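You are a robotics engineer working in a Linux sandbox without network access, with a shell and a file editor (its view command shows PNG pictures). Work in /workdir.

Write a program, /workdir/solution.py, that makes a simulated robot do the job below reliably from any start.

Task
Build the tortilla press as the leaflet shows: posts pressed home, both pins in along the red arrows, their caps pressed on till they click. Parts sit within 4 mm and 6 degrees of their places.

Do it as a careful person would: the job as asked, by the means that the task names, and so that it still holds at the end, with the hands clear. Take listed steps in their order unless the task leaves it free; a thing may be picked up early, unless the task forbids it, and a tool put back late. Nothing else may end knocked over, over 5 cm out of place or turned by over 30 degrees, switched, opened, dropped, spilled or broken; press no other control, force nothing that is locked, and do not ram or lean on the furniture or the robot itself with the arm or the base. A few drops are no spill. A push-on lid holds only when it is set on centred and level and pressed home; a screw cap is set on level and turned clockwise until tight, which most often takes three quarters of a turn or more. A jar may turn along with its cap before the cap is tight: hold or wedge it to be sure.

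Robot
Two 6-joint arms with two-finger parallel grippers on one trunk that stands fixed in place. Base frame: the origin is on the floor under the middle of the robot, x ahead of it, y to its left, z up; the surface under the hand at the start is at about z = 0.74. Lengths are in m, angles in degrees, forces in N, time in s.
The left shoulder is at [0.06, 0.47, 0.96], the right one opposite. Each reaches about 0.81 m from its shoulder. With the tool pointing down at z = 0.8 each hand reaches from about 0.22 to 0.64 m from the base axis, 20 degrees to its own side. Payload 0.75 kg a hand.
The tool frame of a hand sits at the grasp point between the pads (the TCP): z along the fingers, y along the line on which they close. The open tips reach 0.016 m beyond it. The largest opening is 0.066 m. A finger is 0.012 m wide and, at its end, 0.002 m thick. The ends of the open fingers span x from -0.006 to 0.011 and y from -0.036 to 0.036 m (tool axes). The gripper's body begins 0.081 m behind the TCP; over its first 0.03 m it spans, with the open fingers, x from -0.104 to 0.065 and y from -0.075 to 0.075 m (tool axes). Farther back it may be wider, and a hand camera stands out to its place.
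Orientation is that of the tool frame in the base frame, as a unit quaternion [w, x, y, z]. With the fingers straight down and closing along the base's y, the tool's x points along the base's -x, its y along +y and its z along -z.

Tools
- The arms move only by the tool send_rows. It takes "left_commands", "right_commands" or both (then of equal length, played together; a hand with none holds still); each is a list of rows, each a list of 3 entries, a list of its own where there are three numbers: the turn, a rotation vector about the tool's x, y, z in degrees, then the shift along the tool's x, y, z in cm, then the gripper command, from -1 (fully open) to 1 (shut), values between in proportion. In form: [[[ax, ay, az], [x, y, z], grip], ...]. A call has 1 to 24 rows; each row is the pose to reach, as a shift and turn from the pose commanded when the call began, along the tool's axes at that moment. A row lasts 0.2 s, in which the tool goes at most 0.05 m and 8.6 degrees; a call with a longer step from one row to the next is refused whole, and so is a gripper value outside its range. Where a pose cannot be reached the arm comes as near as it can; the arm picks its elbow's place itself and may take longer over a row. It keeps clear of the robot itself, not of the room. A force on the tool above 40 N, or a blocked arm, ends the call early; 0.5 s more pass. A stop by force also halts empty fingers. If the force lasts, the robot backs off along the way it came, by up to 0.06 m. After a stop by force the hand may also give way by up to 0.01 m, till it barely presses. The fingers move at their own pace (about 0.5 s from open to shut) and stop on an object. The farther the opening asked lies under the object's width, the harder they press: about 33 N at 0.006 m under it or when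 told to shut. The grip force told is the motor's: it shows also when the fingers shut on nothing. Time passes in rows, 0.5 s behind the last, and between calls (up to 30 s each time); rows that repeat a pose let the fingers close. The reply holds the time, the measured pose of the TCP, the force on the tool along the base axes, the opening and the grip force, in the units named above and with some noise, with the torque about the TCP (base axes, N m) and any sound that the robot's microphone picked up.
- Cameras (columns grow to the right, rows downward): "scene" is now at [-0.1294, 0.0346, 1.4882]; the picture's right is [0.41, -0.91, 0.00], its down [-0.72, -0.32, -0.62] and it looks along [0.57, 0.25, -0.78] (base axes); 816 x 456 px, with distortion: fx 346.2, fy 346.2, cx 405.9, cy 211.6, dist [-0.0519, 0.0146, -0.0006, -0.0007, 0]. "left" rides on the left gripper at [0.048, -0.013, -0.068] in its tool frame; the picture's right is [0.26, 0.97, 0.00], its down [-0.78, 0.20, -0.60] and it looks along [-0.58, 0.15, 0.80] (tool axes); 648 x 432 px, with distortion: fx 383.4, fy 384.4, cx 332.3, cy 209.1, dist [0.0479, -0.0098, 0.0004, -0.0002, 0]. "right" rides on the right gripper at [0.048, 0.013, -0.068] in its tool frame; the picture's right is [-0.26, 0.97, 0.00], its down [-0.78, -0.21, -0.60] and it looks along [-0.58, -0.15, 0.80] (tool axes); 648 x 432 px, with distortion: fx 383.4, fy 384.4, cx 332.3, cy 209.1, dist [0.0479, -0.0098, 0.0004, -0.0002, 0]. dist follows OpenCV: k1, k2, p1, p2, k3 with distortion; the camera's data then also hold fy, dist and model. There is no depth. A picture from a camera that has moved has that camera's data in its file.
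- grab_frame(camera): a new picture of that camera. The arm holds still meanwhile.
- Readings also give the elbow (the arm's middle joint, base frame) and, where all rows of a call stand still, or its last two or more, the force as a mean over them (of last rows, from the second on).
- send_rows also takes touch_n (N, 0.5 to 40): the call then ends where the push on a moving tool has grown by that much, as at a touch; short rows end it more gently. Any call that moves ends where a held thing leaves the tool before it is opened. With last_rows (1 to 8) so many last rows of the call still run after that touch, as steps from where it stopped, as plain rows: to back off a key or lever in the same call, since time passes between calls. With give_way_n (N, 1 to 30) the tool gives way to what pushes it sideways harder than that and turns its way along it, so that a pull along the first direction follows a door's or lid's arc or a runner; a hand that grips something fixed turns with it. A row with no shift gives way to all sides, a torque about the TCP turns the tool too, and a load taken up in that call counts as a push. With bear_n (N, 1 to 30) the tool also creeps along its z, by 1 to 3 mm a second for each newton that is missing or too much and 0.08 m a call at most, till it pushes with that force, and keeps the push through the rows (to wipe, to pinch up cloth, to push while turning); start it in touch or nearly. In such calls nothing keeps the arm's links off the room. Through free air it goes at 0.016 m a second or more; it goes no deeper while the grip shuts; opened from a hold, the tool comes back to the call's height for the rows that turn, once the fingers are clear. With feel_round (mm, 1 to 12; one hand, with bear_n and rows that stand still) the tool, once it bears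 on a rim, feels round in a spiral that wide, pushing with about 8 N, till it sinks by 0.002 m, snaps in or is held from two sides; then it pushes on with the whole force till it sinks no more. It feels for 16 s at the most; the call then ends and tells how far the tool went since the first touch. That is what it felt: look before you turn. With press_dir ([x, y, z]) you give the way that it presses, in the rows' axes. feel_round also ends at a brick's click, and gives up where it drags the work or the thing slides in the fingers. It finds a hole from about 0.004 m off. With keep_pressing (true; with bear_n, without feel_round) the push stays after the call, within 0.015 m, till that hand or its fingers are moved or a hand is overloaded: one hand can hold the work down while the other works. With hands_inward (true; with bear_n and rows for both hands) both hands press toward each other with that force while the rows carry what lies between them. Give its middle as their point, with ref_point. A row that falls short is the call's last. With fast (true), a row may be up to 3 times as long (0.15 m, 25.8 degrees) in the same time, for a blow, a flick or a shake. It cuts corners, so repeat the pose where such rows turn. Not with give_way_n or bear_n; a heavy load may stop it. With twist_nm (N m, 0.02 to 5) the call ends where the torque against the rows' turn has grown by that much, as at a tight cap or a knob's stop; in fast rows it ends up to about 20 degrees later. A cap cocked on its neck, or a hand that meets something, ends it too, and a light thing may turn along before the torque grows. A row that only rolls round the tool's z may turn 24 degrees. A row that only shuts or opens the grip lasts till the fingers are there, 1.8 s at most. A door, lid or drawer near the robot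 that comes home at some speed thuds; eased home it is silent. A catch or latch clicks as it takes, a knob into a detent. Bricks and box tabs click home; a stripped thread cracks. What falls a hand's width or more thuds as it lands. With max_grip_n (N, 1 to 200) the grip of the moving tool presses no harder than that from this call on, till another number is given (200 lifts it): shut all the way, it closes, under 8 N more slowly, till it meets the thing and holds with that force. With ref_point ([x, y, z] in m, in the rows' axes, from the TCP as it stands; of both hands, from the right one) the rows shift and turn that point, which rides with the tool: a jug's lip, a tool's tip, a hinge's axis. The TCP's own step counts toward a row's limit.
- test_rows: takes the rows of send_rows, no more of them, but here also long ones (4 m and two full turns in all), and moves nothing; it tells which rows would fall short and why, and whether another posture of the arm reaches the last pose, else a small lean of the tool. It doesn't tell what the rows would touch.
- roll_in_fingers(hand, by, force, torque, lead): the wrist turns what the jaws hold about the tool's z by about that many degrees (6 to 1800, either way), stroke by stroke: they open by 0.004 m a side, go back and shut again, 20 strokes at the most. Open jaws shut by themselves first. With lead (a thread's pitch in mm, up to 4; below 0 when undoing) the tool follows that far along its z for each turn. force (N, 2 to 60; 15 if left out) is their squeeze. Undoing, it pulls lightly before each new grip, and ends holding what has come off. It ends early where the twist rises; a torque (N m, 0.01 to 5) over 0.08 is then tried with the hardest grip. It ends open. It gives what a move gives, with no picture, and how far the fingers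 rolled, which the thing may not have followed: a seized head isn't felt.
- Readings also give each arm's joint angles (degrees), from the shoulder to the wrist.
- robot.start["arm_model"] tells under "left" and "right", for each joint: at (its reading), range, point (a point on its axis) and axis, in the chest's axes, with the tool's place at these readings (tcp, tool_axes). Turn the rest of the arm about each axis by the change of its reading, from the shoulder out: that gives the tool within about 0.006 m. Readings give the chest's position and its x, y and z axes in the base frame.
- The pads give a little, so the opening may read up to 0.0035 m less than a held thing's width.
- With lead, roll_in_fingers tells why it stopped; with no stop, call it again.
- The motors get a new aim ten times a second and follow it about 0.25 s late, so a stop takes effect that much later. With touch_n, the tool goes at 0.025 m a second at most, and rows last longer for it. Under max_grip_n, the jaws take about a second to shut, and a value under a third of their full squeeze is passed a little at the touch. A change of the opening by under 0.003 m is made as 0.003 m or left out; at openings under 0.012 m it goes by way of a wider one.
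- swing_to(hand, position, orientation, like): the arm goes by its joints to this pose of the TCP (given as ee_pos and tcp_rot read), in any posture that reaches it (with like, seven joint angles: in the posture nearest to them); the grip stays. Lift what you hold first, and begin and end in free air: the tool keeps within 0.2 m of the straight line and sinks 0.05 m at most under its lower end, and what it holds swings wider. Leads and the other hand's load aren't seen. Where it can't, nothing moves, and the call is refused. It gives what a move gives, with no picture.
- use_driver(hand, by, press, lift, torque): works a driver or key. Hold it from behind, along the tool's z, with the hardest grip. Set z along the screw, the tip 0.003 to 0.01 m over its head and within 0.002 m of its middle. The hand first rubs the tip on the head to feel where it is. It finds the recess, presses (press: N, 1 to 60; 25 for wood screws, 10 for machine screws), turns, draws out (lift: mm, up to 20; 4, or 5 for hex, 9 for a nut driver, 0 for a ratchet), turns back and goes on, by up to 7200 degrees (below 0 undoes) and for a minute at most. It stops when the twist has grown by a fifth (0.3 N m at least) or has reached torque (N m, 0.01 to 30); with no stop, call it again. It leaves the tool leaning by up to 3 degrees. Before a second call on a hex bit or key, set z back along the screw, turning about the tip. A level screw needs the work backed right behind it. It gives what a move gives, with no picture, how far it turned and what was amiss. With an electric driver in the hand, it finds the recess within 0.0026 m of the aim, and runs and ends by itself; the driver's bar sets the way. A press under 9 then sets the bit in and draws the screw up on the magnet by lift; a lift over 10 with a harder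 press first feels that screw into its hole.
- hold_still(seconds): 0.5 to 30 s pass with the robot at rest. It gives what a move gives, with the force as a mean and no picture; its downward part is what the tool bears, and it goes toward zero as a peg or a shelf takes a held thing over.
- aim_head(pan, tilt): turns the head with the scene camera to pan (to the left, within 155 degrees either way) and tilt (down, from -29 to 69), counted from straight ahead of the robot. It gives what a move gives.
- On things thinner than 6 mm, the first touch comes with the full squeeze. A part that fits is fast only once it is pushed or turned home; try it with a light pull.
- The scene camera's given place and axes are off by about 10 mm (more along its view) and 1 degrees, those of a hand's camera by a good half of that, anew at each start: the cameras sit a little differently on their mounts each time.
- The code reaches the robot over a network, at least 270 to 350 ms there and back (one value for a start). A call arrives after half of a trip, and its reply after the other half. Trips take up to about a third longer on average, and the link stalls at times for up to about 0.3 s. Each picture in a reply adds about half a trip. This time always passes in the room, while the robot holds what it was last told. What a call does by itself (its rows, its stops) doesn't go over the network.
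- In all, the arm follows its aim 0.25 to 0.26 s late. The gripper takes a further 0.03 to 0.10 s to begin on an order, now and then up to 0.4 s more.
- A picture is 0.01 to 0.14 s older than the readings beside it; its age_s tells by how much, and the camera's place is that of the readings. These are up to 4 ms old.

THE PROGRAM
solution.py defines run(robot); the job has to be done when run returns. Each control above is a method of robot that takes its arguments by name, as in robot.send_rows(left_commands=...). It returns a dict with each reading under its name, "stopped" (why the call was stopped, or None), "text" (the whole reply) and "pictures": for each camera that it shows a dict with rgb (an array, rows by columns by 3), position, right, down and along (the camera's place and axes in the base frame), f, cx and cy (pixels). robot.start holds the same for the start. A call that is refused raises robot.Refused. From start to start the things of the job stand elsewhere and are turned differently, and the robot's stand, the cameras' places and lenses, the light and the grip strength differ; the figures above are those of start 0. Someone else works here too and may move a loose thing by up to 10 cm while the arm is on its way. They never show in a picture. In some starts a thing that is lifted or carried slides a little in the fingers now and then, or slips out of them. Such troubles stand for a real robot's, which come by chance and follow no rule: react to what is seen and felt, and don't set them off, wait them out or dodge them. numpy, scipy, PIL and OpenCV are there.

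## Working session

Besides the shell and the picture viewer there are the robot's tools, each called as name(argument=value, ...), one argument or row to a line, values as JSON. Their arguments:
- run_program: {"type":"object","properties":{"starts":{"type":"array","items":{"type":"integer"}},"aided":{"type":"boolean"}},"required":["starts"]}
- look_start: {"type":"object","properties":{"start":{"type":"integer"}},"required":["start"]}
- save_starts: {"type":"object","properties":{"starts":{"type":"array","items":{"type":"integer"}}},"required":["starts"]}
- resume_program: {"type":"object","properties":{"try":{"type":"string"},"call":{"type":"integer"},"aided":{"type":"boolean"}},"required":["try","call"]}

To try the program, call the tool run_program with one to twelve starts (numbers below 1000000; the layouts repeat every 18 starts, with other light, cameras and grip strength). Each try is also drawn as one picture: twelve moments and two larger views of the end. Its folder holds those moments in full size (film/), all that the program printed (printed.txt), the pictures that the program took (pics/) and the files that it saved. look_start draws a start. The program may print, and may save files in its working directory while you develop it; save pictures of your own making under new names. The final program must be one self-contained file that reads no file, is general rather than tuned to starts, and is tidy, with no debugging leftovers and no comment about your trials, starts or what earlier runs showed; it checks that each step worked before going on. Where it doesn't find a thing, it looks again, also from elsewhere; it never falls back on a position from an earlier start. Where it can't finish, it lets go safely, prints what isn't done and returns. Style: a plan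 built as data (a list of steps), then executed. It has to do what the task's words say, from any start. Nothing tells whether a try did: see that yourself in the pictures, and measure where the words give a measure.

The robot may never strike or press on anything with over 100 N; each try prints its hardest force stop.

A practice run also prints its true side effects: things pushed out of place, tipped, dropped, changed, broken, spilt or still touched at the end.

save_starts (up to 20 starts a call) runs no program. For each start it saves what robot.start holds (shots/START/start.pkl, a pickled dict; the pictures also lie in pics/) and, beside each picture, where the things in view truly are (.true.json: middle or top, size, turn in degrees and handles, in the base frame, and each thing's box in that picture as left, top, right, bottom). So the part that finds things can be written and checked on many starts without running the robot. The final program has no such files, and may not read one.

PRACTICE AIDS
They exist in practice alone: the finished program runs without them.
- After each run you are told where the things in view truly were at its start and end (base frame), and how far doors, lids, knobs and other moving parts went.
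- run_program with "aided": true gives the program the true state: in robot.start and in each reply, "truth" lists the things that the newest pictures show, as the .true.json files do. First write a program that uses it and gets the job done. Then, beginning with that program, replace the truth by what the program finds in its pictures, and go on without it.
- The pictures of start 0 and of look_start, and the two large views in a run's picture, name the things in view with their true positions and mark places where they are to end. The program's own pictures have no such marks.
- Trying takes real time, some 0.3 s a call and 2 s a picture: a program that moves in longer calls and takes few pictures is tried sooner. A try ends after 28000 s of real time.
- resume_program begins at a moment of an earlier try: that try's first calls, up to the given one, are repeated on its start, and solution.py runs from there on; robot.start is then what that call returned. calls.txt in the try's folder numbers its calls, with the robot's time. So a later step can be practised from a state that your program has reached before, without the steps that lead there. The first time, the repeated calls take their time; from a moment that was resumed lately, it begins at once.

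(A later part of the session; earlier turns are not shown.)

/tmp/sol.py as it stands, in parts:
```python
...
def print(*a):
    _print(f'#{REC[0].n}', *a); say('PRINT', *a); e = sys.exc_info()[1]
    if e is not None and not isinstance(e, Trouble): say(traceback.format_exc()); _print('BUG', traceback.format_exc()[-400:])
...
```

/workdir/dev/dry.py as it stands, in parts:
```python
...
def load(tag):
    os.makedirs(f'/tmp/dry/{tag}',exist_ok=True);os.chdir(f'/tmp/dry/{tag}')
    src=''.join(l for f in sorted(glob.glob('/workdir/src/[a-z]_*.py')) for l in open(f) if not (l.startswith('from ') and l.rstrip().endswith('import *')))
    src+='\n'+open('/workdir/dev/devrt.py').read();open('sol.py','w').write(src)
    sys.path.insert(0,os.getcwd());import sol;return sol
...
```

```bash
cd /workdir && cat src/i_plan.py
```

```text
from h_look import *

# ---------------------------------------------------------------- choosing grasps and postures

TIP = 0.0158
ROUND_PARTS = ('pin', 'cap')
WEIGHT = {'plate': 5.0, 'lever': 1.0, 'pin': 0.65}


class Place(NamedTuple):
    """Where a part belongs on the base: it goes in along a way, for a stroke, led by a point of its own."""
    kind: str
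    goal: np.ndarray
    way: np.ndarray
    stroke: float
    lead: tuple


class Grasps(NamedTuple):
    """Tool poses in a part's frame, with the width between the pads and a cost for each."""
    poses: np.ndarray
    widths: np.ndarray
    costs: np.ndarray

    def only(self, index):
        return Grasps(*(field[np.atleast_1d(index)] for field in self))


def pinches(point, closing, angles, depth, width, cost=0.0):
    """Grasps about a point, closing along an axis of the part, with the fingertips that far past the point."""
    angles, rolls = grid(angles, [0, 180])
    across = {'x': Rz(-90), 'y': Rz(0), 'z': Rx(90)}[closing]
    poses = pose(None, point) @ across @ Ry(angles) @ Rz(rolls) @ shift(-PAD[0], 0, depth - TIP)
    return Grasps(poses, np.full(len(poses), width), np.full(len(poses), cost))


def joined(*sets):
    return Grasps(*map(np.concatenate, zip(*sets)))


def post_grasps(kind, width):
    top, around = POST_HEIGHT[kind], np.arange(0, 360, 15)
    return joined(pinches((0, 0, top - 0.018), 'y', around, 0.006, width),
                  pinches((0, 0, top - 0.028), 'y', around, 0.006, width, 0.2),
                  pinches((0, 0, 0.008), 'y', np.r_[0:121:15, 240:360:15], 0.006, width, 0.2),
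                  pinches((0, 0, top - 0.029), 'x', around, 0.007, 0.02, 0.3))


GRASPS = {
    'short post': post_grasps('short post', 0.036),
    'tall post': post_grasps('tall post', 0.032),
    'plate': pinches((0, 0.006, 0.0305), 'x', np.arange(130, 231, 10), 0.007, 0.036),
    'lever': joined(*[pinches((0, y, 0.011), closing, np.r_[-45:46:15, 135:226:15] + turned, 0.007, width, cost)
                      for y, cost in ((0.117, 0), (0.085, 0.6), (0.149, 0.6))
                      for closing, width, turned in (('x', 0.036, 0), ('z', 0.022, 90))]),
    'pin': joined(pinches((-0.0065, 0, 0), 'y', np.arange(90, 181, 15), 0.005, 2 * KNOB),
                  pinches((0.046, 0, 0), 'y', np.arange(135, 226, 15), 0.005, 0.0098)),
    'cap': joined(pinches((0.011, 0, 0), 'y', [165, 180, 195], 0.004, 2 * KNOB),
                  pinches((0.011, 0, 0.002), 'y', [135, 150, 210, 225, 240, 255], 0.0045, 2 * KNOB),
                  pinches((0.013, 0, 0), 'y', [270], 0.005, 2 * KNOB)),
}
SPINS = Rx(np.arange(0, 360, 15))
SAME = {'pin': SPINS, 'cap': SPINS, 'plate': Rx([0]), 'lever': np.array([Rx(0), shift(z=0.022) @ Ry(180)]),
        'short post': Rz([0, 180]), 'tall post': Rz([0, 180])}
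OPEN_BY, LET_GO_BY = 0.016, 0.010


def likest(kind, T, model):
    """Of the frames that describe a symmetric part at T, the one nearest to a model."""
    if kind in ROUND_PARTS:
        M = inv(T) @ model
        return T @ Rx(np.degrees(np.arctan2(M[2, 1] - M[1, 2], M[1, 1] + M[2, 2])))
    return min(T @ SAME.get(kind, Rx([0])), key=lambda frame: gap(frame, model)[1])


def nearest_goal(place, T):
    return likest(place.kind, place.goal, T)


def slant(grasps, place):
    """What it costs to push a pin or a cap with the fingers askew to it. A pin goes in by its head, and best in view."""
    if place.kind not in ROUND_PARTS:
        return 0.0
    cost = 1.2 * (1 - grasps.poses[:, :3, 2] @ place.way)
    if place.kind == 'cap':
        return cost
    return np.where(move(grasps.poses, PAD)[:, 0] > 0.005, np.inf, cost + 0.5 * (grasps.poses[:, 0, 0] > 0.3))


def strain(q):
    """How awkward postures are: near a joint's end, stretched out, or with the wrist straight."""
    margin = np.minimum(q - LOWEST, HIGHEST - q)
    cost = 2 * np.sum(np.clip(1 - margin / 16, 0, None) ** 2, -1)
    cost += (np.clip(60 - q[..., 2], 0, None) / 25) ** 2 + (np.clip(28 - abs(q[..., 4]), 0, None) / 14) ** 2
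    return np.where((margin > 0.5).all(-1), cost, np.inf)


def pick_stops(T):
    """The tool's way to a grasp at T: hovering, close by, there, shut and lifted."""
    return np.stack([shift(z=0.03) @ T @ shift(z=-0.035), T @ shift(z=-0.022), T, T, shift(z=0.04) @ T])


def place_stops(T, way, stroke):
    """The tool's way to set a part in with the tool at T: hovering, entering, home and drawn back."""
    entering = pose(None, -(stroke + 0.003) * way) @ T
    return np.stack([pose(None, 0.025 * Z - 0.015 * way) @ entering, entering, T, T @ shift(z=-0.03)])


class Choice(NamedTuple):
    """For each of some grasps: the cost, the first posture, and which of the part's equivalent frames it is meant for."""
    costs: np.ndarray
    postures: np.ndarray
    frames: np.ndarray


class Planner(Looker):
    """Works out how a part gets from where it is into a hand that can set it in its place."""

    def rough(self, side, stops):
        """Cost of paths of tool poses by the arm's postures alone, and those postures, for both bends of the wrist."""
        q = np.stack([joints_for(side, stops, flip) for flip in (1, -1)], 1)
        cost = strain(q - self.world.offsets[side]).max(0) + 0.25 * norm((q[0] - PARKED) * SWEEP, axis=-1)
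        return np.where(np.isfinite(cost) & (abs(np.diff(q, axis=0)).max((0, -1), initial=0) < 45), cost, np.inf), q

    def rate(self, side, stops, openings, obstacles, extra=0.0, most=400):
        """Cost of paths of tool poses, all things considered, and the posture at the start of each."""
        costs, q = self.rough(side, stops)
        openings = np.broadcast_to(np.round(openings, 3), stops.shape[:2])
        low = (hand(0.03).skin @ stops[..., 2, :3, None] + stops[..., 2, 3, None, None]).min((0, 2, 3)) < TABLE - 0.003
        costs = np.where(low, np.inf, costs + extra)
        flips, paths = np.unravel_index(np.argsort(costs, None)[:min(most, np.isfinite(costs).sum())], costs.shape)
        crowding = np.zeros(len(paths))
        for k in reversed(range(len(stops))):
            for opening in np.unique(openings[k, paths]):
                some = np.flatnonzero((openings[k, paths] == opening) & np.isfinite(crowding))
                if len(some):
                    bodies = arm_bodies(side, q[k, flips[some], paths[some]], opening)
                    above = clearance(bodies, [])
                    room = clearance(bodies, obstacles, False) - 0.008 * (k == 0 and len(stops) > 1)
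                    crowded = np.where((room < 0.001) | (above < 0.001), np.inf, 1.5 * np.clip(1 - room / 0.012, 0, None) ** 2)
                    crowding[some] = np.maximum(crowding[some], crowded)
        total = np.full(costs.shape, np.inf)
        total[flips, paths] = costs[flips, paths] + crowding
        return total.min(0), q[0, total.argmin(0), range(total.shape[1])]

    def choose(self, side, frames, grasps, stops, openings, obstacles, extra=0.0):
        """Rates each grasp on each of a part's equivalent frames and keeps the best frame for each."""
        count = len(grasps.poses)
        paths = stops((frames[:, None] @ grasps.poses).reshape(-1, 4, 4))
        costs, q = self.rate(side, paths, np.tile(grasps.widths + np.array(openings)[:, None], len(frames)), obstacles,
                             np.tile(grasps.costs + extra, len(frames)))
        best = costs.reshape(-1, count).argmin(0)
        return Choice(costs[best * count + range(count)], q[best * count + range(count)], best)

    def around(self, name):
        """The obstacles to plan with: the arms make way, and the part itself is meant to be touched."""
        return self.bodies([name, *SIDES])

    def picks(self, side, name, grasps, T=None):
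        T, kind = self.world.at(name) if T is None else T, KIT[name]
        frames = T @ (SPINS if kind in ROUND_PARTS else Rx([0]))
        if kind in ROUND_PARTS:
            frames = frames @ Rx(-np.degrees(np.arctan2(T[2, 1], T[2, 2])))
        tilt = angle((T @ grasps.poses)[:, :3, 2], -Z) * (kind in ('plate', 'lever'))
        choice = self.choose(side, frames, grasps, pick_stops, [OPEN_BY] * 3 + [0, 0], self.around(name), (tilt / 50) ** 2)
        return choice._replace(frames=frames[choice.frames])

    def placings(self, side, name, grasps, place):
        base = self.world.at('base')
        way, frames = base[:3, :3] @ place.way, base @ place.goal @ SAME[place.kind]
        if place.kind in ROUND_PARTS:
            frames = pose(None, -0.004 * way) @ frames
        # Pressing down means aiming lower, and the robot won't aim into its own trunk.
        obstacles = self.around(name) + [(shift(z=0.014), TRUNK)] * ('post' in place.kind)
        choice = self.choose(side, frames, grasps, lambda T: place_stops(T, way, place.stroke),
                             [0, 0, LET_GO_BY, LET_GO_BY], obstacles, slant(grasps, place))
        return choice._replace(frames=SAME[place.kind][choice.frames])

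    def holding(self, side):
        """The grasp that a hand has now, in each of the part's equivalent frames."""
        name = self.world.held(side)
        poses = inv(self.world.local[name] @ (Rx([0]) if KIT[name] in ROUND_PARTS else SAME[KIT[name]]))
        return Grasps(poses, np.full(len(poses), self.arms[side].opening), np.zeros(len(poses)))

    def on_table(self, points, margin):
        return ((points[..., :2] > self.table[0] + margin) & (points[..., :2] < self.table[1] - margin)).all(-1)

    def free_spots(self, name, keep_off=()):
        """Poses in which a part could be set down on the table, well clear of all else."""
        kind = KIT[name]
        shape = SHAPES[kind]
        x, y, yaw = grid(np.arange(0.27, 0.62, 0.04), np.arange(-0.48, 0.49, 0.04), np.arange(0, 360, 30))
        spots = shift(x, y, TABLE) @ Rz(yaw) @ RESTS[kind][1 if kind == 'cap' else 0]
        spots = spots[self.on_table(move(spots, shape.points), 0.025).all(1)]
        spots = spots[self.rng.permutation(len(spots))[:900]]
        return spots[clearance([(spots, shape)], self.around(name) + list(keep_off), False) > 0.028]

    def by_table(self, name, starts, ends, keep_off=()):
        """The cheapest way of setting a part down for another grasp: cost, giver, its grasp, the spot and the posture."""
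        spots, grasps, kind = self.free_spots(name, keep_off), GRASPS[KIT[name]], KIT[name]
        if not len(spots):
            return (np.inf,)
        rest = RESTS[kind][1 if kind == 'cap' else 0]

        def cheapest(side, grasps, costs):
            """For each spot, roughly the least cost over the grasps that keep off the table."""
            above = clearance([(shift(z=TABLE) @ rest @ grasps.poses, hand(0.04))], []) > 0.001
            index = np.flatnonzero(above & np.isfinite(costs))
            index = index[np.argsort(costs[index])[:24]]
            T = (spots[:, None] @ grasps.poses[index]).reshape(1, -1, 4, 4)
            return (self.rough(side, T)[0].min(0).reshape(len(spots), -1) + costs[index]).min(1, initial=np.inf)

        giving = np.array([cheapest(side, *start) for side, start in starts.items()])
        total = giving.min(0) + np.min([cheapest(side, grasps, costs) for side, costs in ends.items()], 0)
        best = (np.inf,)
        for i in np.argsort(total + 0.3 * self.rng.random(len(spots)))[:8]:
            if total[i] < best[0] - 0.3:
                giver = list(starts)[giving[:, i].argmin()]
                held, costs = starts[giver]
                down = self.setting_down(giver, name, held, spots[i], costs)
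                up = min((self.picks(side, name, grasps, spots[i]).costs + after).min() for side, after in ends.items())
                k = down.costs.argmin()
                if down.costs[k] + up < best[0]:
                    best = (down.costs[k] + up, giver, k, spots[i], down.postures[k])
        return best

    def setting_down(self, side, name, grasps, spot, extra=0.0):
        return self.choose(side, spot[None], grasps, lambda T: place_stops(T, -Z, 0.005), [0, 0, LET_GO_BY, LET_GO_BY],
                           self.around(name), extra)

    def by_air(self, name, giver, held, costs, after):
        """The cheapest way of passing a part to the other hand: cost, the giver's grasp and posture, the taker's."""
        kind, taker, rng, count = KIT[name], OTHER[giver], self.rng, 250
        grasps, obstacles = GRASPS[kind], self.around(name)
        wanted = np.flatnonzero(np.isfinite(after))
        wanted = wanted[np.argsort(after[wanted])[:24]]
        spin, wanted = grid(np.arange(0, 360, 30) if kind in ROUND_PARTS else [0], wanted)
        taking = Rx(spin) @ grasps.poses[wanted]
        where = shift(rng.uniform(0.33, 0.45, count), rng.uniform(-0.12, 0.12, count), rng.uniform(0.87, 0.94, count))
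        tools = where @ Rz(SIDES[giver] * rng.uniform(20, 130, count)) @ Ry(rng.uniform(80, 180, count)) @ Rz(rng.uniform(0, 360, count))
        giving, giver_q = self.rate(giver, np.stack([tools, tools @ shift(z=-0.05)]), 0.05, obstacles, most=2 * count)
        usable, best, rated = np.flatnonzero(np.isfinite(giving)), (np.inf,), 0
        for g in np.argsort(costs)[:40]:
            if not costs[g] < best[0] or not len(wanted) or not len(usable) or rated > 7:
                break
            own, room = hand(held.widths[g] + LET_GO_BY), np.zeros(len(taking))
            for width in np.unique(grasps.widths[wanted]):
                some = grasps.widths[wanted] == width
                room[some] = np.min([clearance([(taking[some] @ shift(z=-back), hand(width + OPEN_BY))],
                                               [(held.poses[g] @ shift(z=-away), own)], False)
                                     for back, away in ((0, 0), (0.012, 0), (0.03, 0), (0, 0.015))], 0)
            fits = np.flatnonzero(room > 0.0025)
            parts = tools[usable] @ inv(held.poses[g])
            T = (parts[:, None] @ taking[fits]).reshape(-1, 4, 4)
            extra = (giving[usable, None] + after[wanted[fits]] + 2 * np.clip(1 - room[fits] / 0.02, 0, None) ** 2).ravel()
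            if not len(T):
                continue
            rated += 1
            total, q = self.rate(taker, np.stack([T @ shift(z=-0.06), T]), 0.05, obstacles, extra + costs[g], 40)
            for i in np.argsort(total)[:min(12, np.isfinite(total).sum())]:
                a, t = usable[i // len(fits)], fits[i % len(fits)]
                arms = clearance(arm_bodies(taker, q[i][None], 0.05), arm_bodies(giver, giver_q[a], 0.05), False)[0]
                carried = clearance([(parts[[i // len(fits)]], SHAPES[kind])], obstacles)[0]
                if arms > 0.02 and carried > 0.025:
                    if total[i] < best[0]:
                        best = (total[i], g, giver_q[a], Rx(spin[t]), grasps.only(wanted[t]), q[i])
                    break
        return best
```

```bash
cd /workdir && cat src/j_handle.py
```

```text
from i_plan import *

# ---------------------------------------------------------------- handling parts

SET_DOWN_COST, PASS_COST = 3.0, 3.5
BASE_SPOT, BASE_LEEWAY = np.array([0.385, -0.005]), np.array([0.02, 0.03])
WALL_GRASPS = pinches((0, 0, DECK - 0.005), 'x', np.arange(160, 201, 10), 0.007, 0.033)


def nearer_side(point):
    return min(SIDES, key=lambda side: norm(point - shoulder(side)))


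def dragged(T, grip, shifts, steps=6):
    """Poses of the base while a point on it is drawn by each of the shifts, and the rest trails along."""
    path = [np.tile(T, (len(shifts), 1, 1))]
    for _ in range(steps):
        point = move(path[-1], grip)
        spin = np.cross(point - path[-1][:, :3, 3], shifts / steps)[:, 2] / (grip[:2] @ grip[:2] + 0.0095)
        path.append(pose(None, point + shifts / steps) @ Rz(np.degrees(spin)) @ pose(None, -point) @ path[-1])


class Handler(Planner):
    """Picks parts up, sets them down, passes them from hand to hand and slides them on the table."""

    def __init__(self, robot):
        super().__init__(robot)
        self.fitted = {}

    def confirm(self, side, name):
        """Makes sure with the hand's camera that a part is about where it is thought to be."""
        world, kind, picture = self.world, KIT[name], self.snap(side)
        before, parent = world.at(name), world.parent[name]
        parent_seen = parent in FLAT and self.spot(picture, parent)
        seen = self.spot(picture, name)
        if parent is None and (seen is False or seen and kind not in ROUND_PARTS and picture.fits[name].share < 0.7):
            if self.find(picture, name, True):
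                seen = True
                world.reframe(name, inv(world.at(name)) @ likest(kind, world.at(name), before))
        if seen is False and not (name in world.slack and parent_seen):
            self.lose_sight(name)
            raise Trouble(f'the {kind} is not where it was')
        distance, degrees = gap(before, world.at(name))
        if distance > 0.015 or degrees > 12:
            raise Trouble(f'the {kind} lies otherwise than expected')

    def lose_sight(self, name):
        """A loose part that isn't where it was thought to be has to be searched for anew."""
        if name not in ('base', *self.fitted.values()) and self.world.parent[name] not in SIDES:
            self.world.forget(name)

    def close_on(self, side, name, grasp, posture):
        """Goes by way of a posture to a grasp on a thing and shuts the fingers on it."""
        world, G, width = self.world, grasp.poses[0], grasp.widths[0]
        self.set_grip(side, width + OPEN_BY)
        self.go(side, posture)
        self.confirm(side, name)
        self.line(side, world.at(name) @ G @ shift(z=-0.022))
        self.confirm(side, name)
        T = world.at(name) @ G
        self.line(side, T, 0.04, free=False)
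        self.settle(side, T, PAD, within=0.0012, tries=2, free=False)
        self.set_grip(side, 0)
        most = 0.0002 if KIT[name] in ROUND_PARTS else 0.005 if name == 'base' else 0.002
        if not -0.004 < self.arms[side].opening - width < most:
            self.back_off(side, width + OPEN_BY)
            self.lose_sight(name)
            raise Trouble(f'the fingers did not close squarely on the {KIT[name]}')

    def hold(self, side, name, grasp):
        """From now on the part rides with the hand, squared up between the pads."""
        T, G, arm = self.world.at(name, side), grasp.poses[0], self.arms[side]
        point = move(T @ G, PAD)
        T = pose(None, point * (1, 0, 1)) @ aligned(T[:3, :3] @ G[:3, 1], Y) @ pose(None, -point) @ T
        self.world.put(name, T, in_fingers(T, 1.5, 2.5) + spread(0.3, 0.3), side, KIT[name])
        arm.width, arm.weight = arm.opening, WEIGHT.get(KIT[name], 0.0)

    def back_off(self, side, opening):
        self.set_grip(side, opening)
        self.line(side, self.world.at(side) @ shift(z=-0.03), 0.04, free=False)
        self.line(side, shift(z=0.02) @ self.world.at(side), free=False)

    def let_go(self, side, onto=None):
        """Opens the hand on what it holds and draws back."""
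        world, arm, name = self.world, self.arms[side], self.world.held(side)
        self.relax(side)
        world.attach(name, onto)
        world.loosen(name, level(world.at(name), 1, 0.7, 0.7, 0.7, world.shape(name).middle))
        arm.weight = 0.0
        self.back_off(side, arm.opening + LET_GO_BY)

    def pick(self, side, name, grasp, frame, posture):
        self.park(OTHER[side])
        self.world.reframe(name, inv(self.world.at(name)) @ frame)
        self.close_on(side, name, grasp, posture)
        self.hold(side, name, grasp)
        self.line(side, shift(z=0.045) @ self.world.at(side), free=False)
        self.look(side, name)

    def set_down(self, side, name, spot, posture):
        world = self.world
        self.park(OTHER[side])
        self.go(side, posture)
        self.look(side, name)
        T = spot @ inv(world.local[name])
        self.line(side, shift(z=0.006) @ T)
        self.line(side, shift(z=-0.001) @ T, 0.02, free=False, force=(self.arms[side].weight + 1.5) * Z)
        spot = pose(None, (world.at(name) - spot)[:3, 3] * (1, 1, 0)) @ spot
        self.let_go(side)
        world.put(name, spot, level(spot, 2, 3, 0.3, 0.3), None, KIT[name])
        self.confirm(side, name)

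    def pass_over(self, giver, name, giver_posture, frame, grasp, posture):
        world, taker = self.world, OTHER[giver]
        self.park(taker)
        self.go(giver, giver_posture)
        self.line(giver, tool_at(giver, giver_posture))
        self.look(giver, name)
        world.reframe(name, frame)
        self.close_on(taker, name, grasp, posture)
        self.hold(taker, name, grasp)
        self.arms[giver].weight = 0.0
        self.set_grip(giver, self.arms[giver].opening + LET_GO_BY)
        self.line(giver, world.at(giver) @ shift(z=-0.05), 0.04)
        self.look(taker, name)

    def transfers(self, name, starts, ends):
        """The cheapest way to change a grasp: cost, the hand and the grasp to begin with, and what to do once it is held."""
        kind, options = KIT[name], [(np.inf, None, None, None)]
        if kind != 'pin':
            cost, *how = self.by_table(name, starts, ends)
            if how:
                side, g, spot, posture = how
                options.append((cost + SET_DOWN_COST, side, g, lambda side=side: self.set_down(side, name, spot, posture)))
        for side, (held, costs) in starts.items():
            if kind != 'plate' and OTHER[side] in ends:
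                cost, *way = self.by_air(name, side, held, costs, ends[OTHER[side]])
                if way:
                    options.append((cost + PASS_COST, side, way[0], lambda side=side, way=way: self.pass_over(side, name, *way[1:])))
        return min(options, key=lambda option: option[0])

    def change_grasp(self, side, name, held, g, how):
        self.world.reframe(name, inv(held.poses[g] @ self.world.local[name]))
        how()

    def pick_for(self, names, ends):
        """Picks up one of the named parts, so that it gets most easily to one of the wanted grasps."""
        grasps = GRASPS[KIT[names[0]]]
        free = [side for side in SIDES if not self.world.held(side)]
        picks = {(name, side): self.picks(side, name, grasps) for name in names for side in free}
        options = [((choice.costs + ends[side]).min(), name, side, (choice.costs + ends[side]).argmin())
                   for (name, side), choice in picks.items() if side in ends]
        ease = {name: min(picks[name, side].costs.min() for side in free) for name in names}
        name = min(names, key=ease.get)
        if min(options, default=[np.inf])[0] > 5.5:
            if ease[name] > 4.5 and self.draw_in(name):
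                return
            cost, side, g, _ = self.transfers(name, {side: (grasps, picks[name, side].costs) for side in free}, ends)
            options.append((cost, name, side, g))
            options += [(picks[name, side].costs.min() + 30, name, side, picks[name, side].costs.argmin()) for side in free]
        cost, name, side, g = min(options, key=lambda option: option[0])
        if not np.isfinite(cost):
            raise Trouble(f'there is no way to pick up the {KIT[name]}')
        self.pick(side, name, grasps.only(g), picks[name, side].frames[g], picks[name, side].postures[g])

    def bring(self, names, place, sides):
        """Gets one of the named parts into one of the hands, held so that it can be set in its place."""
        world, grasps = self.world, GRASPS[place.kind]
        ends = {side: self.placings(side, names[0], grasps, place).costs for side in sides}
        if not any(np.isfinite(costs).any() for costs in ends.values()):
            raise Trouble(f'the place for the {place.kind} is out of reach')
        for rounds in range(9):
            name = next((name for name in names if world.parent[name] in SIDES), None)
            if not name:
                self.pick_for(names, ends)
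                continue
            side, held = world.parent[name], self.holding(world.parent[name])
            choice = self.placings(side, name, held.only(0), place)
            direct = choice.costs[0] if side in sides else np.inf
            if direct > 6 + rounds:
                starts = {side: (held, held.costs)}
                cost, _, g, how = self.transfers(name, starts, ends)
                if not np.isfinite(min(cost, direct)):
                    cost, _, g, how = self.transfers(name, starts, {s: 3 * self.rng.random(len(grasps.costs)) for s in SIDES})
                if cost < direct - rounds:
                    self.change_grasp(side, name, held, g, how)
                    continue
            if np.isfinite(direct):
                return side, name, choice.postures[0]
        raise Trouble(f'there is no way to get a good hold of the {place.kind}')

    def draw_in(self, name):
        """Slides a part that lies too far off or too close to others, with a fingertip on its top."""
        world, shape = self.world, self.world.shape(name)
        T, obstacles = world.at(name), self.around(name)
        top = np.r_[move(T, shape.middle)[:2], move(T, shape.points)[:, 2].max()]
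        side = nearer_side(top)
        if world.held(side) or world.parent[name] is not None:
            return False
        outward = np.degrees(np.arctan2(*(top - shoulder(side))[1::-1]))
        heading, length = grid(np.arange(0, 360, 20), [0.04, 0.08, 0.13])
        shifts = move(Rz(heading), X) * length[:, None]
        room = np.array([clearance([(pose(None, share * shifts) @ T, shape)], obstacles, False) for share in np.linspace(0, 1, 6)])
        fine = (room[1:] > np.minimum(room[0] - 0.002, 0.006)).all(0) & self.on_table(top + shifts, 0.025)
        shifts, room = shifts[fine], room[-1, fine]
        if not len(shifts):
            return False
        extra = 25 * np.clip(norm((top + shifts - shoulder(side))[:, :2], axis=1) - 0.5, 0, None) + 80 * np.clip(0.03 - room, 0, None)
        extra += [min(self.picks(side, name, GRASPS[KIT[name]], pose(None, 0.85 * v) @ T).costs.min(), 6) + 8 * norm(v) for v in shifts]
        some, azimuth, tilt, roll = grid(range(len(shifts)), outward + np.array([-20, 0, 20]), [0, 20, 35, 48, 60], [0, 180])
        shifts = shifts[some]
        G = shift(z=0.005 * np.sin(np.radians(tilt))) @ Rz(azimuth) @ Ry(180 - tilt) @ Rz(roll) @ shift(-PAD[0], 0, -TIP)
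        touch = pose(None, top - 0.004 * unit(shifts)) @ G
        stops = np.stack([shift(z=0.04) @ touch, touch, pose(None, shifts) @ touch])
        costs, postures = self.rate(side, stops, 0.0, obstacles, extra[some])
        i = costs.argmin()
        if not np.isfinite(costs[i]):
            return False
        self.park(OTHER[side])
        self.set_grip(side, 0.03)
        self.go(side, postures[i])
        self.confirm(side, name)
        self.set_grip(side, 0)
        touch = pose(None, move(world.at(name), shape.middle) - move(T, shape.middle)) @ touch[i]
        self.line(side, shift(z=0.005) @ touch)
        self.settle(side, shift(z=0.005) @ touch, within=0.0015, tries=2)
        self.line(side, touch, free=False, force=8 * Z)
        self.line(side, pose(None, shifts[i]) @ touch, 0.04, free=False, force=8 * Z - 4 * unit(shifts[i]))
        self.line(side, shift(z=0.05) @ world.at(side), free=False)
        self.set_grip(side, WIDEST)
        T = pose(None, 0.8 * shifts[i]) @ world.at(name)
        world.put(name, T, level(T, 12, 10, 0.3, 0.3, shape.middle), None, KIT[name])
        picture = self.snap(side)
        if not (self.spot(picture, name) and picture.fits[name].share > 0.75 or self.find(picture, name, True)):
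            self.take_stock()
        return True

    # -- bringing the base to where both hands reach all round it

    def base_cost(self, T):
        spot = np.array([max(BASE_SPOT[0], self.table[0, 0] + 0.118), BASE_SPOT[1]])
        return np.sum(((T[..., :2, 3] - spot) / BASE_LEEWAY) ** 2, -1) + (T[..., 0, 0] / 0.18) ** 2

    def loose_posts(self):
        return [name for name in self.world.kind if 'post' in name and self.world.parent[name] is None]

    def base_grips(self):
        """Ways to hold the base: by the wall between two empty sockets, or by a post that stands in it."""
        world, grips = self.world, []
        for y in (-SOCKET_Y, SOCKET_Y):
            posts = [name for name in world.riders('base') if 'post' in name and world.local[name][1, 3] * y > 0]
            grips += [(name, world.local[name], GRASPS[KIT[name]]) for name in posts] or [('base', shift(y=y), WALL_GRASPS)]
        return [(name, T[:3, 3], grasps._replace(poses=T @ grasps.poses)) for name, T, grasps in grips]

    def best_slide(self, ignore=()):
        """The slide that does the base most good: its cost, its path, the hand, the grasp and the first posture."""
        world, shape = self.world, SHAPES['base']
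        T, obstacles = world.at('base'), self.bodies(['base', *world.riders('base'), *ignore, *SIDES])
        posts = [(world.at(name), world.shape(name)) for name in self.loose_posts() if name not in ignore]
        shifts = np.c_[tuple(grid(np.arange(-0.18, 0.1, 0.015), np.arange(-0.12, 0.121, 0.015), [0]))]
        options, now = [], self.base_cost(T)
        for name, point, grasps in self.base_grips():
            paths = dragged(T, point, shifts)
            costs = self.base_cost(paths[-1]) + 10 * norm(shifts, axis=1)
            some = np.flatnonzero((costs < now - 1.5) & (paths[-1, :, 0, 3] > min(T[0, 3], self.table[0, 0] + 0.11)))
            for bodies, wanted in [(obstacles, 0.012)] + [([post], 0.032) for post in posts]:
                if len(some):
                    room = np.array([clearance([(path[some], shape)], bodies, False) for path in paths])
                    some = some[(room[1:] > np.minimum(room[0] - 0.001, wanted)).all(0)]
            options += [(costs[i], paths[:, i], name, grasps) for i in some[np.argsort(costs[some])][:40:4]]
        for cost, path, name, grasps in sorted(options, key=lambda option: option[0]):
            def stops(at):
                end = path[-1] @ inv(T) @ at
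                return np.concatenate([pick_stops(at)[:3], [end, end @ shift(z=-0.03)]])

            around = self.bodies([name, *ignore, *SIDES])
            choices = {side: self.choose(side, T[None], grasps, stops, [OPEN_BY] * 5, around) for side in SIDES if not world.held(side)}
            side = min(choices, key=lambda side: choices[side].costs.min())
            g = choices[side].costs.argmin()
            if choices[side].costs[g] < 6:
                return cost, path, side, grasps.only(g), choices[side].postures[g]
        return (now,)

    def set_aside(self, name, keep_off):
        grasps = GRASPS[KIT[name]]
        anyhow = {side: grasps.costs for side in SIDES}
        if self.world.parent[name] not in SIDES:
            self.pick_for([name], anyhow)
        side = self.world.parent[name]
        if side in SIDES:
            held = self.holding(side)
            _, *how = self.by_table(name, {side: (held, held.costs)}, anyhow, keep_off)
            if not how:
                raise Trouble(f'there is no room to set the {KIT[name]} aside')
            self.change_grasp(side, name, held, how[1], lambda: self.set_down(side, name, *how[2:]))

    def centre_base(self, bearable=2.5):
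        world = self.world
        for _ in range(6):
            if self.base_cost(world.at('base')) < bearable:
                return
            cost, *slide = self.best_slide()
            loose = self.loose_posts()
            free_cost, *free_slide = self.best_slide(loose)
            if free_cost < cost - 3:
                swept = [(T, SHAPES['base']) for T in free_slide[0]]
                self.set_aside(min(loose, key=lambda name: clearance([(world.at(name)[None], world.shape(name))], swept, False)), swept)
                continue
            if not slide:
                return
            path, side, grasp, posture = slide
            self.park(OTHER[side])
            self.close_on(side, 'base', grasp, posture)
            G = world.at(side, 'base')
            drag = -7 * unit((path[-1] @ G - path[0] @ G)[:3, 3])
            self.line(side, path[-1] @ G, 0.04, free=False, force=drag, via=path[1:-1] @ G)
            self.relax(side)
            T = world.at(side) @ inv(G)
            T = shift(T[0, 3], T[1, 3], TABLE) @ Rz(np.degrees(np.arctan2(T[1, 0], T[0, 0])))
            world.put('base', T, level(T, 3, 3, 0.3, 0.1, G[:3, 3]), None, 'base')
            self.back_off(side, grasp.widths[0] + LET_GO_BY)
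            self.look(side, 'base')
            self.take_stock()
```

View /workdir/runs/011_start49/film.png

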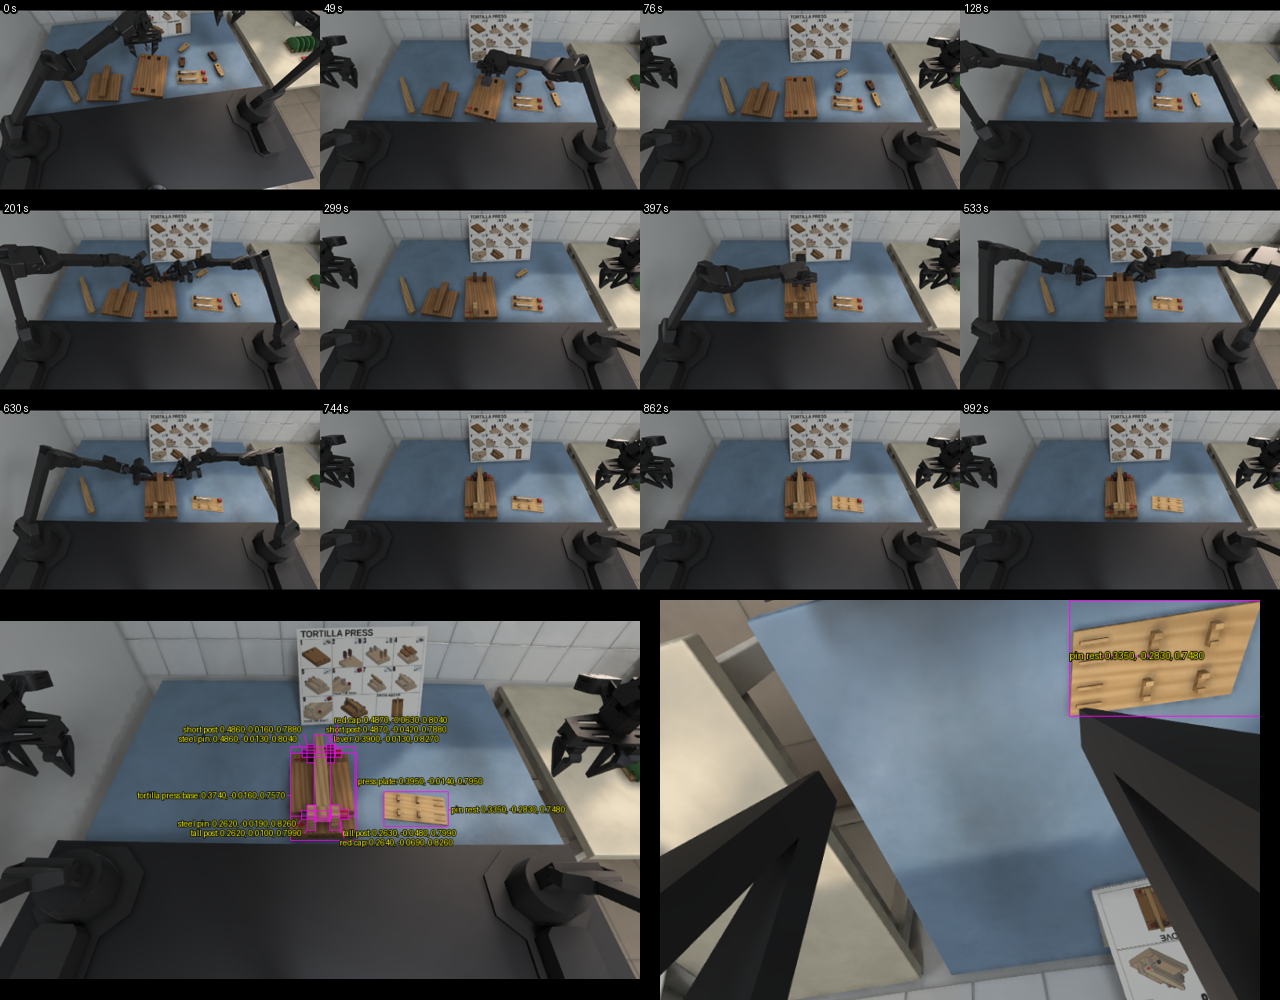

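```bash
cd /workdir && ls runs/011_start44 | head -20; ls runs/011_start44 | wc -l; cat dev/lg; cat dev/devrt.py
```

```text
calls.txt
film
film.png
log.pkl
log.txt
pics
printed.txt
solution.py
start.pkl
state00_0.pkl
state01_19.pkl
state02_35.pkl
state03_106.pkl
v0004.jpg
v0006.jpg
v0008.jpg
v0010.jpg
v0013.jpg
v0015.jpg
v0017.jpg
110
#!/bin/bash
# usage: lg run from to [grep -v pattern]
d=$(ls -d /workdir/runs/$1* | head -1)
awk -F'[# ]' -v a=$2 -v b=$3 '$2>=a && $2<=b' $d/log.txt | grep -v -E "${4:-scene .*(True|unseen)|unseen|< route|< picks|> confirm|> back_off|take_view True|^#[0-9]+ +(left|right) +(base|short post|tall post|plate|lever)[ 12]*: True.* su [0-9] }" | sed -E 's/ +/ /g; s/\[ /[/g; s/ \]/]/g' | cut -c1-${W:-170}
# development runtime: logging, overlays, truth
import pickle, sys, traceback, os, functools, time as _time
np.set_printoptions(suppress=True, linewidth=200, precision=4)
LOG = open('log.txt', 'w'); DEPTH = [0]; REC = [None]; T0 = _time.process_time()
def say(*a):
    r = REC[0]
    _print(f'#{r.n if r else 0:<4}' + ' ' * DEPTH[0], *a, file=LOG); LOG.flush()
_print = print
def print(*a):
    _print(f'#{REC[0].n}', *a); say('PRINT', *a); e = sys.exc_info()[1]
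    if e is not None and not isinstance(e, Trouble): say(traceback.format_exc()); _print('BUG', traceback.format_exc()[-400:])
class Rec:
    def __init__(s, robot):
        s.r = robot; s.log = []; s.start = robot.start; s.Refused = robot.Refused; s.last = robot.start; s.n = 0; s.truth = robot.start.get('truth'); s.b = None
        s.log.append(('start', {}, s.strip(robot.start))); REC[0] = s
    def strip(s, r):
        d = {k: v for k, v in r.items() if k != 'pictures'}
        d['pictures'] = {c: {k: v for k, v in p.items() if k != 'rgb'} for c, p in r.get('pictures', {}).items()}
        return d
    def __getattr__(s, n):
        def f(**k):
            s.n += 1
            try: r = getattr(s.r, n)(**k)
            except s.Refused as e:
                s.log.append((n, k, str(e))); say('REFUSED', n, e); raise
            s.log.append((n, k, s.strip(r)))
            if 'left_ee_pos' in r: s.last = r
            if n == 'grab_frame': s.truth = r.get('truth')
            if r.get('stopped'): say('STOPPED', r['stopped'])
            for l in r.get('text', '').split('\n'):
                if l and not l.startswith(('time', 'left_', 'right_', 'chest', 'head pan', 'left joints', 'right joints', 'stopped')) and n != 'grab_frame': say('TEXT', l[:200])
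            return r
        return f
    def save(s): pickle.dump(s.log, open('log.pkl', 'wb'))
def overlay(p, n):
    im = cv2.convertScaleAbs(p.rgb[:, :, ::-1], alpha=1.3)
    for f in p.fits.values():
        if not hasattr(f, 'edges'): continue
        for uv, g in zip(f.edges.uv, f.good):
            x, y = np.rint(uv).astype(int)
            if 0 <= x < im.shape[1] and 0 <= y < im.shape[0]: im[y:y + 2, x:x + 2] = (0, 255, 0) if g > .4 else (255, 0, 255)
    if p.size[0] < 700: im = cv2.rotate(im, cv2.ROTATE_180)
    cv2.putText(im, f'{n} {p.camera[:5]}', (3, 14), 0, .5, (0, 255, 255), 1)
    cv2.imwrite(f'v{n:04d}.jpg', im, [cv2.IMWRITE_JPEG_QUALITY, 85])
def mm(T): return (twist_of(T) * [1e3, 1e3, 1e3, 57.3, 57.3, 57.3]).round(1)
def kind_of(n):
    return next((k for k in ('base', 'plate', 'lever', 'rest', 'short post', 'tall post', 'pin', 'cap') if k in n), None)
MID = {'base': (0, 0, .017), 'plate': (0, .021, .021), 'lever': (0, .1275, .011), 'short post': (0, 0, .014), 'tall post': (0, 0, .025), 'pin': (.042, 0, 0), 'cap': (.01, 0, 0), 'rest': (0, 0, .008)}
def truth_err(b, name):
    t = b.robot.truth; w = b.world
    if not t or name not in w.kind: return ''
    c = move(w.at(name), MID[KIT[name]]); cs = [np.array(x['centre']) for x in t if kind_of(x['name']) == KIT[name]]
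    if not cs: return ''
    return 'err ' + str(((c - min(cs, key=lambda x: norm(x - c))) * 1e3).round(1))
_spot = Looker.spot
def spot(self, picture, name):
    before = self.world.at(name, picture.camera)
    r = _spot(self, picture, name); f = picture.fits[name]
    if r is not None:
        say(f'{picture.camera[:5]} {name}: {r} seen {f.seen:.0f} sh {f.share:.2f} su {getattr(f, "surprise", 0):.0f}', mm(inv(before) @ f.T), truth_err(self, name))
        overlay(picture, self.robot.n)
    else: say(f'{picture.camera[:5]} {name}: unseen')
    return r
Looker.spot = spot
_find = Looker.find
def find(self, picture, name, thorough=False):
    r = _find(self, picture, name, thorough)
    say('find', picture.camera[:5], name, thorough, r, *((f'sh {picture.fits[name].share:.2f}', mm(self.world.at(name)), truth_err(self, name)) if r else ())); overlay(picture, self.robot.n); return r
Looker.find = find
def brief(x):
    if isinstance(x, Place): return x.kind + str((x.goal[:3, 3] * 1e3).round())
    if isinstance(x, Grasps): return 'G' + str(mm(x.poses[0]).round()) if len(x.poses) == 1 else 'G*'
    if isinstance(x, np.ndarray): return str(mm(x).round()) if x.shape == (4, 4) else str(x.round(3 if abs(x).max(initial=0) < 3 else 0)) if x.size < 8 else '[..]'
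    if isinstance(x, (float, np.floating)): return f'{x:.4g}'
    if isinstance(x, (list, tuple)): return '(' + ' '.join(map(brief, x)) + ')'
    if isinstance(x, dict): return '{' + ' '.join(map(str, x)) + '}'
    if callable(x) or isinstance(x, Shape): return '.'
    return str(x)
def trace(cls, name, after=None, before=True):
    if not hasattr(cls, name): return
    f = getattr(cls, name)
    @functools.wraps(f)
    def g(self, *a, **k):
        if before: say('>', name, *[brief(x)[:90] for x in a], *[f'{n}={brief(v)[:40]}' for n, v in k.items()])
        DEPTH[0] += before; t = _time.process_time()
        try: r = f(self, *a, **k)
        finally: DEPTH[0] -= before
        if after: say('<', name, after(self, r, *a), f'cpu {_time.process_time() - t:.1f}' if _time.process_time() - t > 1 else '')
        return r
    setattr(cls, name, g)
def feel(b, side):
    r = b.robot.last
    return f"{side} p {(b.world.at(side)[:3, 3] * 1e3).round(1)} F {r.get(side + '_ft_force')} op {b.arms[side].opening}"
def stand(b, name, place):
    o, a, d = b.standing(name, place); T = b.world.at(name, 'base')
    return f'out {o * 1e3:.1f} aside {a * 1e3:.1f} deg {d:.1f} {mm(inv(nearest_goal(place, T)) @ T)}'
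for n in 'survey take_stock seek confirm close_on back_off let_go pick set_down pass_over pick_for bring draw_in set_aside centre_base line_up offer enter regrip begin finish recover steady check_press empty_hand'.split(): trace(Builder, n)
for n in 'transfers by_table by_air best_slide'.split(): trace(Builder, n, lambda s, r, *a: brief(r[0]), False)
trace(Builder, 'take_view', lambda s, r, *a: r, False)
trace(Builder, 'route', lambda s, r, *a: f'{a[0]} {len(r)} {r[-1].round()}', False)
trace(Builder, 'settle', lambda s, r, *a: f'{r * 1e3:.2f}', False)
trace(Builder, 'hold', lambda s, r, side, name, g: f'{feel(s, side)} off {mm(s.world.local[name] @ g.poses[0])}', False)
trace(Builder, 'inspect', lambda s, r, c, name, place: stand(s, name, place), False)
trace(Builder, 'advance', lambda s, r, side, name, place, *a: f'{brief(a[:2])} met {r:.1f} {stand(s, name, place)} {feel(s, side)}', False)
trace(Builder, 'push', lambda s, r, loads: ' | '.join(f'{brief(l[1])} {feel(s, side)}' for side, l in loads.items()), False)
trace(Builder, 'picks', lambda s, r, side, name, *a: f'{side} {name} {r.costs.min():.1f} n {np.isfinite(r.costs).sum()}', False)
trace(Builder, 'placings', lambda s, r, side, name, *a: f'{side} {name} {r.costs.min():.1f} n {np.isfinite(r.costs).sum()}', False)
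def keep(b, index):
    d = dict(b.__dict__); d.pop('robot')
    d['fixtures'] = [(T, s.__dict__) for T, s in d['fixtures']]; d['world'] = d['world'].__dict__; d['arms'] = {s: a.__dict__ for s, a in d['arms'].items()}
    pickle.dump((index, b.robot.n, d), open(f'state{index:02d}_{b.robot.n}.pkl', 'wb'))
def restore(robot, blob):
    index, robot.n, d = blob['state']; robot.start = blob['start']; b = Builder.__new__(Builder)
    def make(cls, dd): o = cls(); o.__dict__.update(dd); return o
    d['fixtures'] = [(T, make(Shape, s)) for T, s in d['fixtures']]; d['world'] = make(World, d['world']); d['arms'] = {s: make(Arm, a) for s, a in d['arms'].items()}
    b.__dict__.update(d); b.robot = robot
    return b, index
_carry = carry_out
def carry_out(builder, label, *a):
    if label not in [s[0] for s in PLAN]: return _carry(builder, label, *a)
    index = [s[0] for s in PLAN].index(label); keep(builder, index); REC[0].b = builder
    say(f'======== {index} {label}  t={builder.robot.last.get("time")} cpu={_time.process_time() - T0:.0f}')
    if index >= STOP_AT: raise SystemExit
    return _carry(builder, label, *a)
STOP_AT = 99; RESUME = None
_run = run
def run(robot):
    robot = Rec(robot)
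    try:
        if RESUME:
            import base64, zlib
            b, index = restore(robot, pickle.loads(zlib.decompress(base64.b64decode(RESUME))))
            pickle.dump(dict(robot.start), open('start.pkl', 'wb'))
            build(b, PLAN[index:])
        else:
            pickle.dump(dict(robot.start), open('start.pkl', 'wb')); _run(robot)
    except SystemExit: pass
    except Exception: say(traceback.format_exc()); _print(traceback.format_exc()[-500:])
    finally: robot.save(); say('END', robot.last.get('time'), f'cpu={_time.process_time() - T0:.0f}')
```

```bash
cd /workdir && W=170 dev/lg 011_start44 105 160 | head -120
```

```text
#106 < inspect out -0.0 aside 0.1 deg 0.1 [-0. 0. -0. 0.1 -0. 0.] 
#106 ======== 3 second short post t=195.6 cpu=26
#106 > begin short post[29. 112. 34.]
#106 > take_stock
#109 > centre_base 9
#109 > offer (short post 2) short post[29. 112. 34.] (left right)
#109 > bring (short post 2) short post[29. 112. 34.] (left right)
#109 < placings left short post 2 inf n 0 
#109 < placings right short post 2 0.2 n 56 
#109 > pick_for (short post 2) {left right}
#109 > draw_in short post 2
#114 < settle 0.70 
#119 > pick_for (short post 2) {left right}
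#119 > draw_in short post 2
#124 < settle 0.75 
#129 right short post 2: False seen 123 sh 0.04 su 0 [-0.1 2. 1.8 -0.1 0. -0.] err [-82.7 -68. -0.1]
#129 find right short post 2 True True sh 0.94 [655.8 -381.4 748.5 70.2 -69.5 70.1] err [-1. -2.4 -1.6]
#129 > pick_for (short post 2) {left right}
#129 > draw_in short post 2
#134 < settle 1.21 
#139 right short post 2: False seen 122 sh 0.00 su 0 [0. 0. 0. 0. -0. -0.] err [-98.7 -38. -1.6]
#139 find right short post 2 True True sh 0.97 [654.8 -382.6 749.2 69.6 -69.5 69.6] err [-2.1 -3.6 -0.9]
#139 > pick_for (short post 2) {left right}
#139 > draw_in short post 2
#144 < settle 1.26 
#149 right short post 2: False seen 148 sh 0.00 su 0 [0. -0. -0. -0. 0. -0.] err [-99.8 -39.1 -0.9]
#149 find right short post 2 True True sh 0.98 [654.5 -382.6 749.2 69.7 -69.4 69.6] err [-2.4 -3.6 -0.9]
#149 > pick_for (short post 2) {left right}
#149 > draw_in short post 2
#155 < settle 0.35 
#160 right short post 2: False seen 116 sh 0.06 su 0 [-0. 2.6 2.9 0.2 0. -0.] err [-82. -67.4 -0.9]
#160 find right short post 2 True True sh 0.97 [654.4 -385. 749.1 70.1 -69.1 70.] err [-2.3 -3. -1.]
#160 > pick_for (short post 2) {left right}
#160 > draw_in short post 2
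```

```bash
cd /workdir && W=200 dev/lg 011_start44 109 130 'zzzz' | head -60; python3 - <<'E'
import pickle,numpy as np
np.set_printoptions(suppress=True,precision=4,linewidth=200)
L=pickle.load(open('runs/011_start44/log.pkl','rb'))
for i in list(range(110,130)):
    n,k,r=L[i]
    print(i,n,len(k.get('right_commands',[])),r['right_ee_pos'],r['right_tcp_rot'],r['right_ft_force'],r['right_opening'],r.get('right_joint angles'),r.get('stopped'))
E
```

```text
#109 scene base: True seen 162 sh 0.96 su 0 [0.1 -0.1 -0. 0. 0. 0.] err [-0.9 -2.4 0.2]
#109 scene plate: True seen 84 sh 0.95 su 0 [0.1 0. -0.1 0.1 0. -0.] err [-0.8 -2. 0.2]
#109 scene lever: True seen 57 sh 0.98 su 0 [0. 0.1 -0.1 -0.1 0. 0.] err [-0.8 -0.7 -0.1]
#109 scene rest: True seen 57 sh 0.89 su 0 [-0. -0.1 -0.1 0. -0. -0.] err [-2.7 -3.2 0.1]
#109 scene pin 1: True seen 29 sh 0.83 su 0 [-0. 0.1 0.1 -0. -0. 0.] err [-0.8 -3.8 -0.3]
#109 scene pin 2: True seen 28 sh 0.78 su 0 [0. 0.1 0.1 0. -0.1 0.1] err [-1.9 -4.3 -0.3]
#109 scene cap 1: unseen
#109 scene cap 2: unseen
#109 scene tall post 1: True seen 35 sh 0.95 su 0 [0. -0. 0. 0. 0. 0.] err [-1.5 -2.9 -0.]
#109 scene tall post 2: True seen 36 sh 0.94 su 0 [0. 0.1 0. -0. 0. -0.] err [-2.4 -2.6 -0.2]
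#109 scene short post 2: True seen 27 sh 0.93 su 0 [-0.1 0. -0. -0. -0. -0.] err [-2.2 -2.7 -0.]
#109 > centre_base 9
#109 > offer (short post 2) short post[29. 112. 34.] (left right)
#109 > bring (short post 2) short post[29. 112. 34.] (left right)
#109 < placings left short post 2 inf n 0 
#109 < placings right short post 2 0.2 n 56 
#109 > pick_for (short post 2) {left right}
#109 < picks left short post 2 inf n 0 
#109 < picks right short post 2 inf n 0 
#109 > draw_in short post 2
#109 < picks right short post 2 inf n 0 
#109 < picks right short post 2 inf n 0 
#109 < picks right short post 2 inf n 0 
#109 < picks right short post 2 inf n 0 
#109 < picks right short post 2 inf n 0 
#109 < picks right short post 2 inf n 0 
#109 < picks right short post 2 inf n 0 
#109 < picks right short post 2 inf n 0 
#109 < picks right short post 2 inf n 0 
#109 < picks right short post 2 inf n 0 
#109 < picks right short post 2 inf n 0 
#109 < picks right short post 2 inf n 0 
#109 < picks right short post 2 inf n 0 
#109 < picks right short post 2 inf n 0 
#109 < picks right short post 2 inf n 0 
#109 < picks right short post 2 inf n 0 
#109 < picks right short post 2 inf n 0 
#109 < picks right short post 2 inf n 0 
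#109 < picks right short post 2 inf n 0 
#109 < picks right short post 2 inf n 0 
#109 < picks right short post 2 inf n 0 
#109 < picks right short post 2 inf n 0 
#109 < picks right short post 2 inf n 0 
#109 < picks right short post 2 inf n 0 
#109 < picks right short post 2 inf n 0 
#109 < picks right short post 2 inf n 0 
#109 < picks right short post 2 inf n 0 
#109 < picks right short post 2 inf n 0 
#109 < picks right short post 2 inf n 0 
#109 < picks right short post 2 inf n 0 
#109 < picks right short post 2 inf n 0 
#109 < picks right short post 2 inf n 0 
#109 < picks right short post 2 inf n 0 
#109 < picks right short post 2 inf n 0 
#109 < picks right short post 2 inf n 0 
#109 < picks right short post 2 inf n 0 
#109 < picks right short post 2 inf n 0 
#109 < picks right short post 2 inf n 0 
#109 < picks right short post 2 inf n 0 
#109 < picks right short post 2 inf n 0 
110 send_rows 3 [0.2154, -0.4646, 1.0722] [0.008, 0.003, 1.0, 0.015] [3.6, 0.4, 1.6] 0.0301 [-0.3, -39.5, 0.0, 121.3, 1.7, 97.3, 0.3] None
111 swing_to 0 [0.7144, -0.2936, 0.8273] [-0.136, 0.87, 0.257, 0.398] [-8.7, -0.3, 2.5] 0.0301 [9.5, 52.0, 0.0, 66.2, -126.3, -24.4, -66.1] NoneTraceback (most recent call last):
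  File "<stdin>", line 6, in <module>
KeyError: 'right_ee_pos'
```

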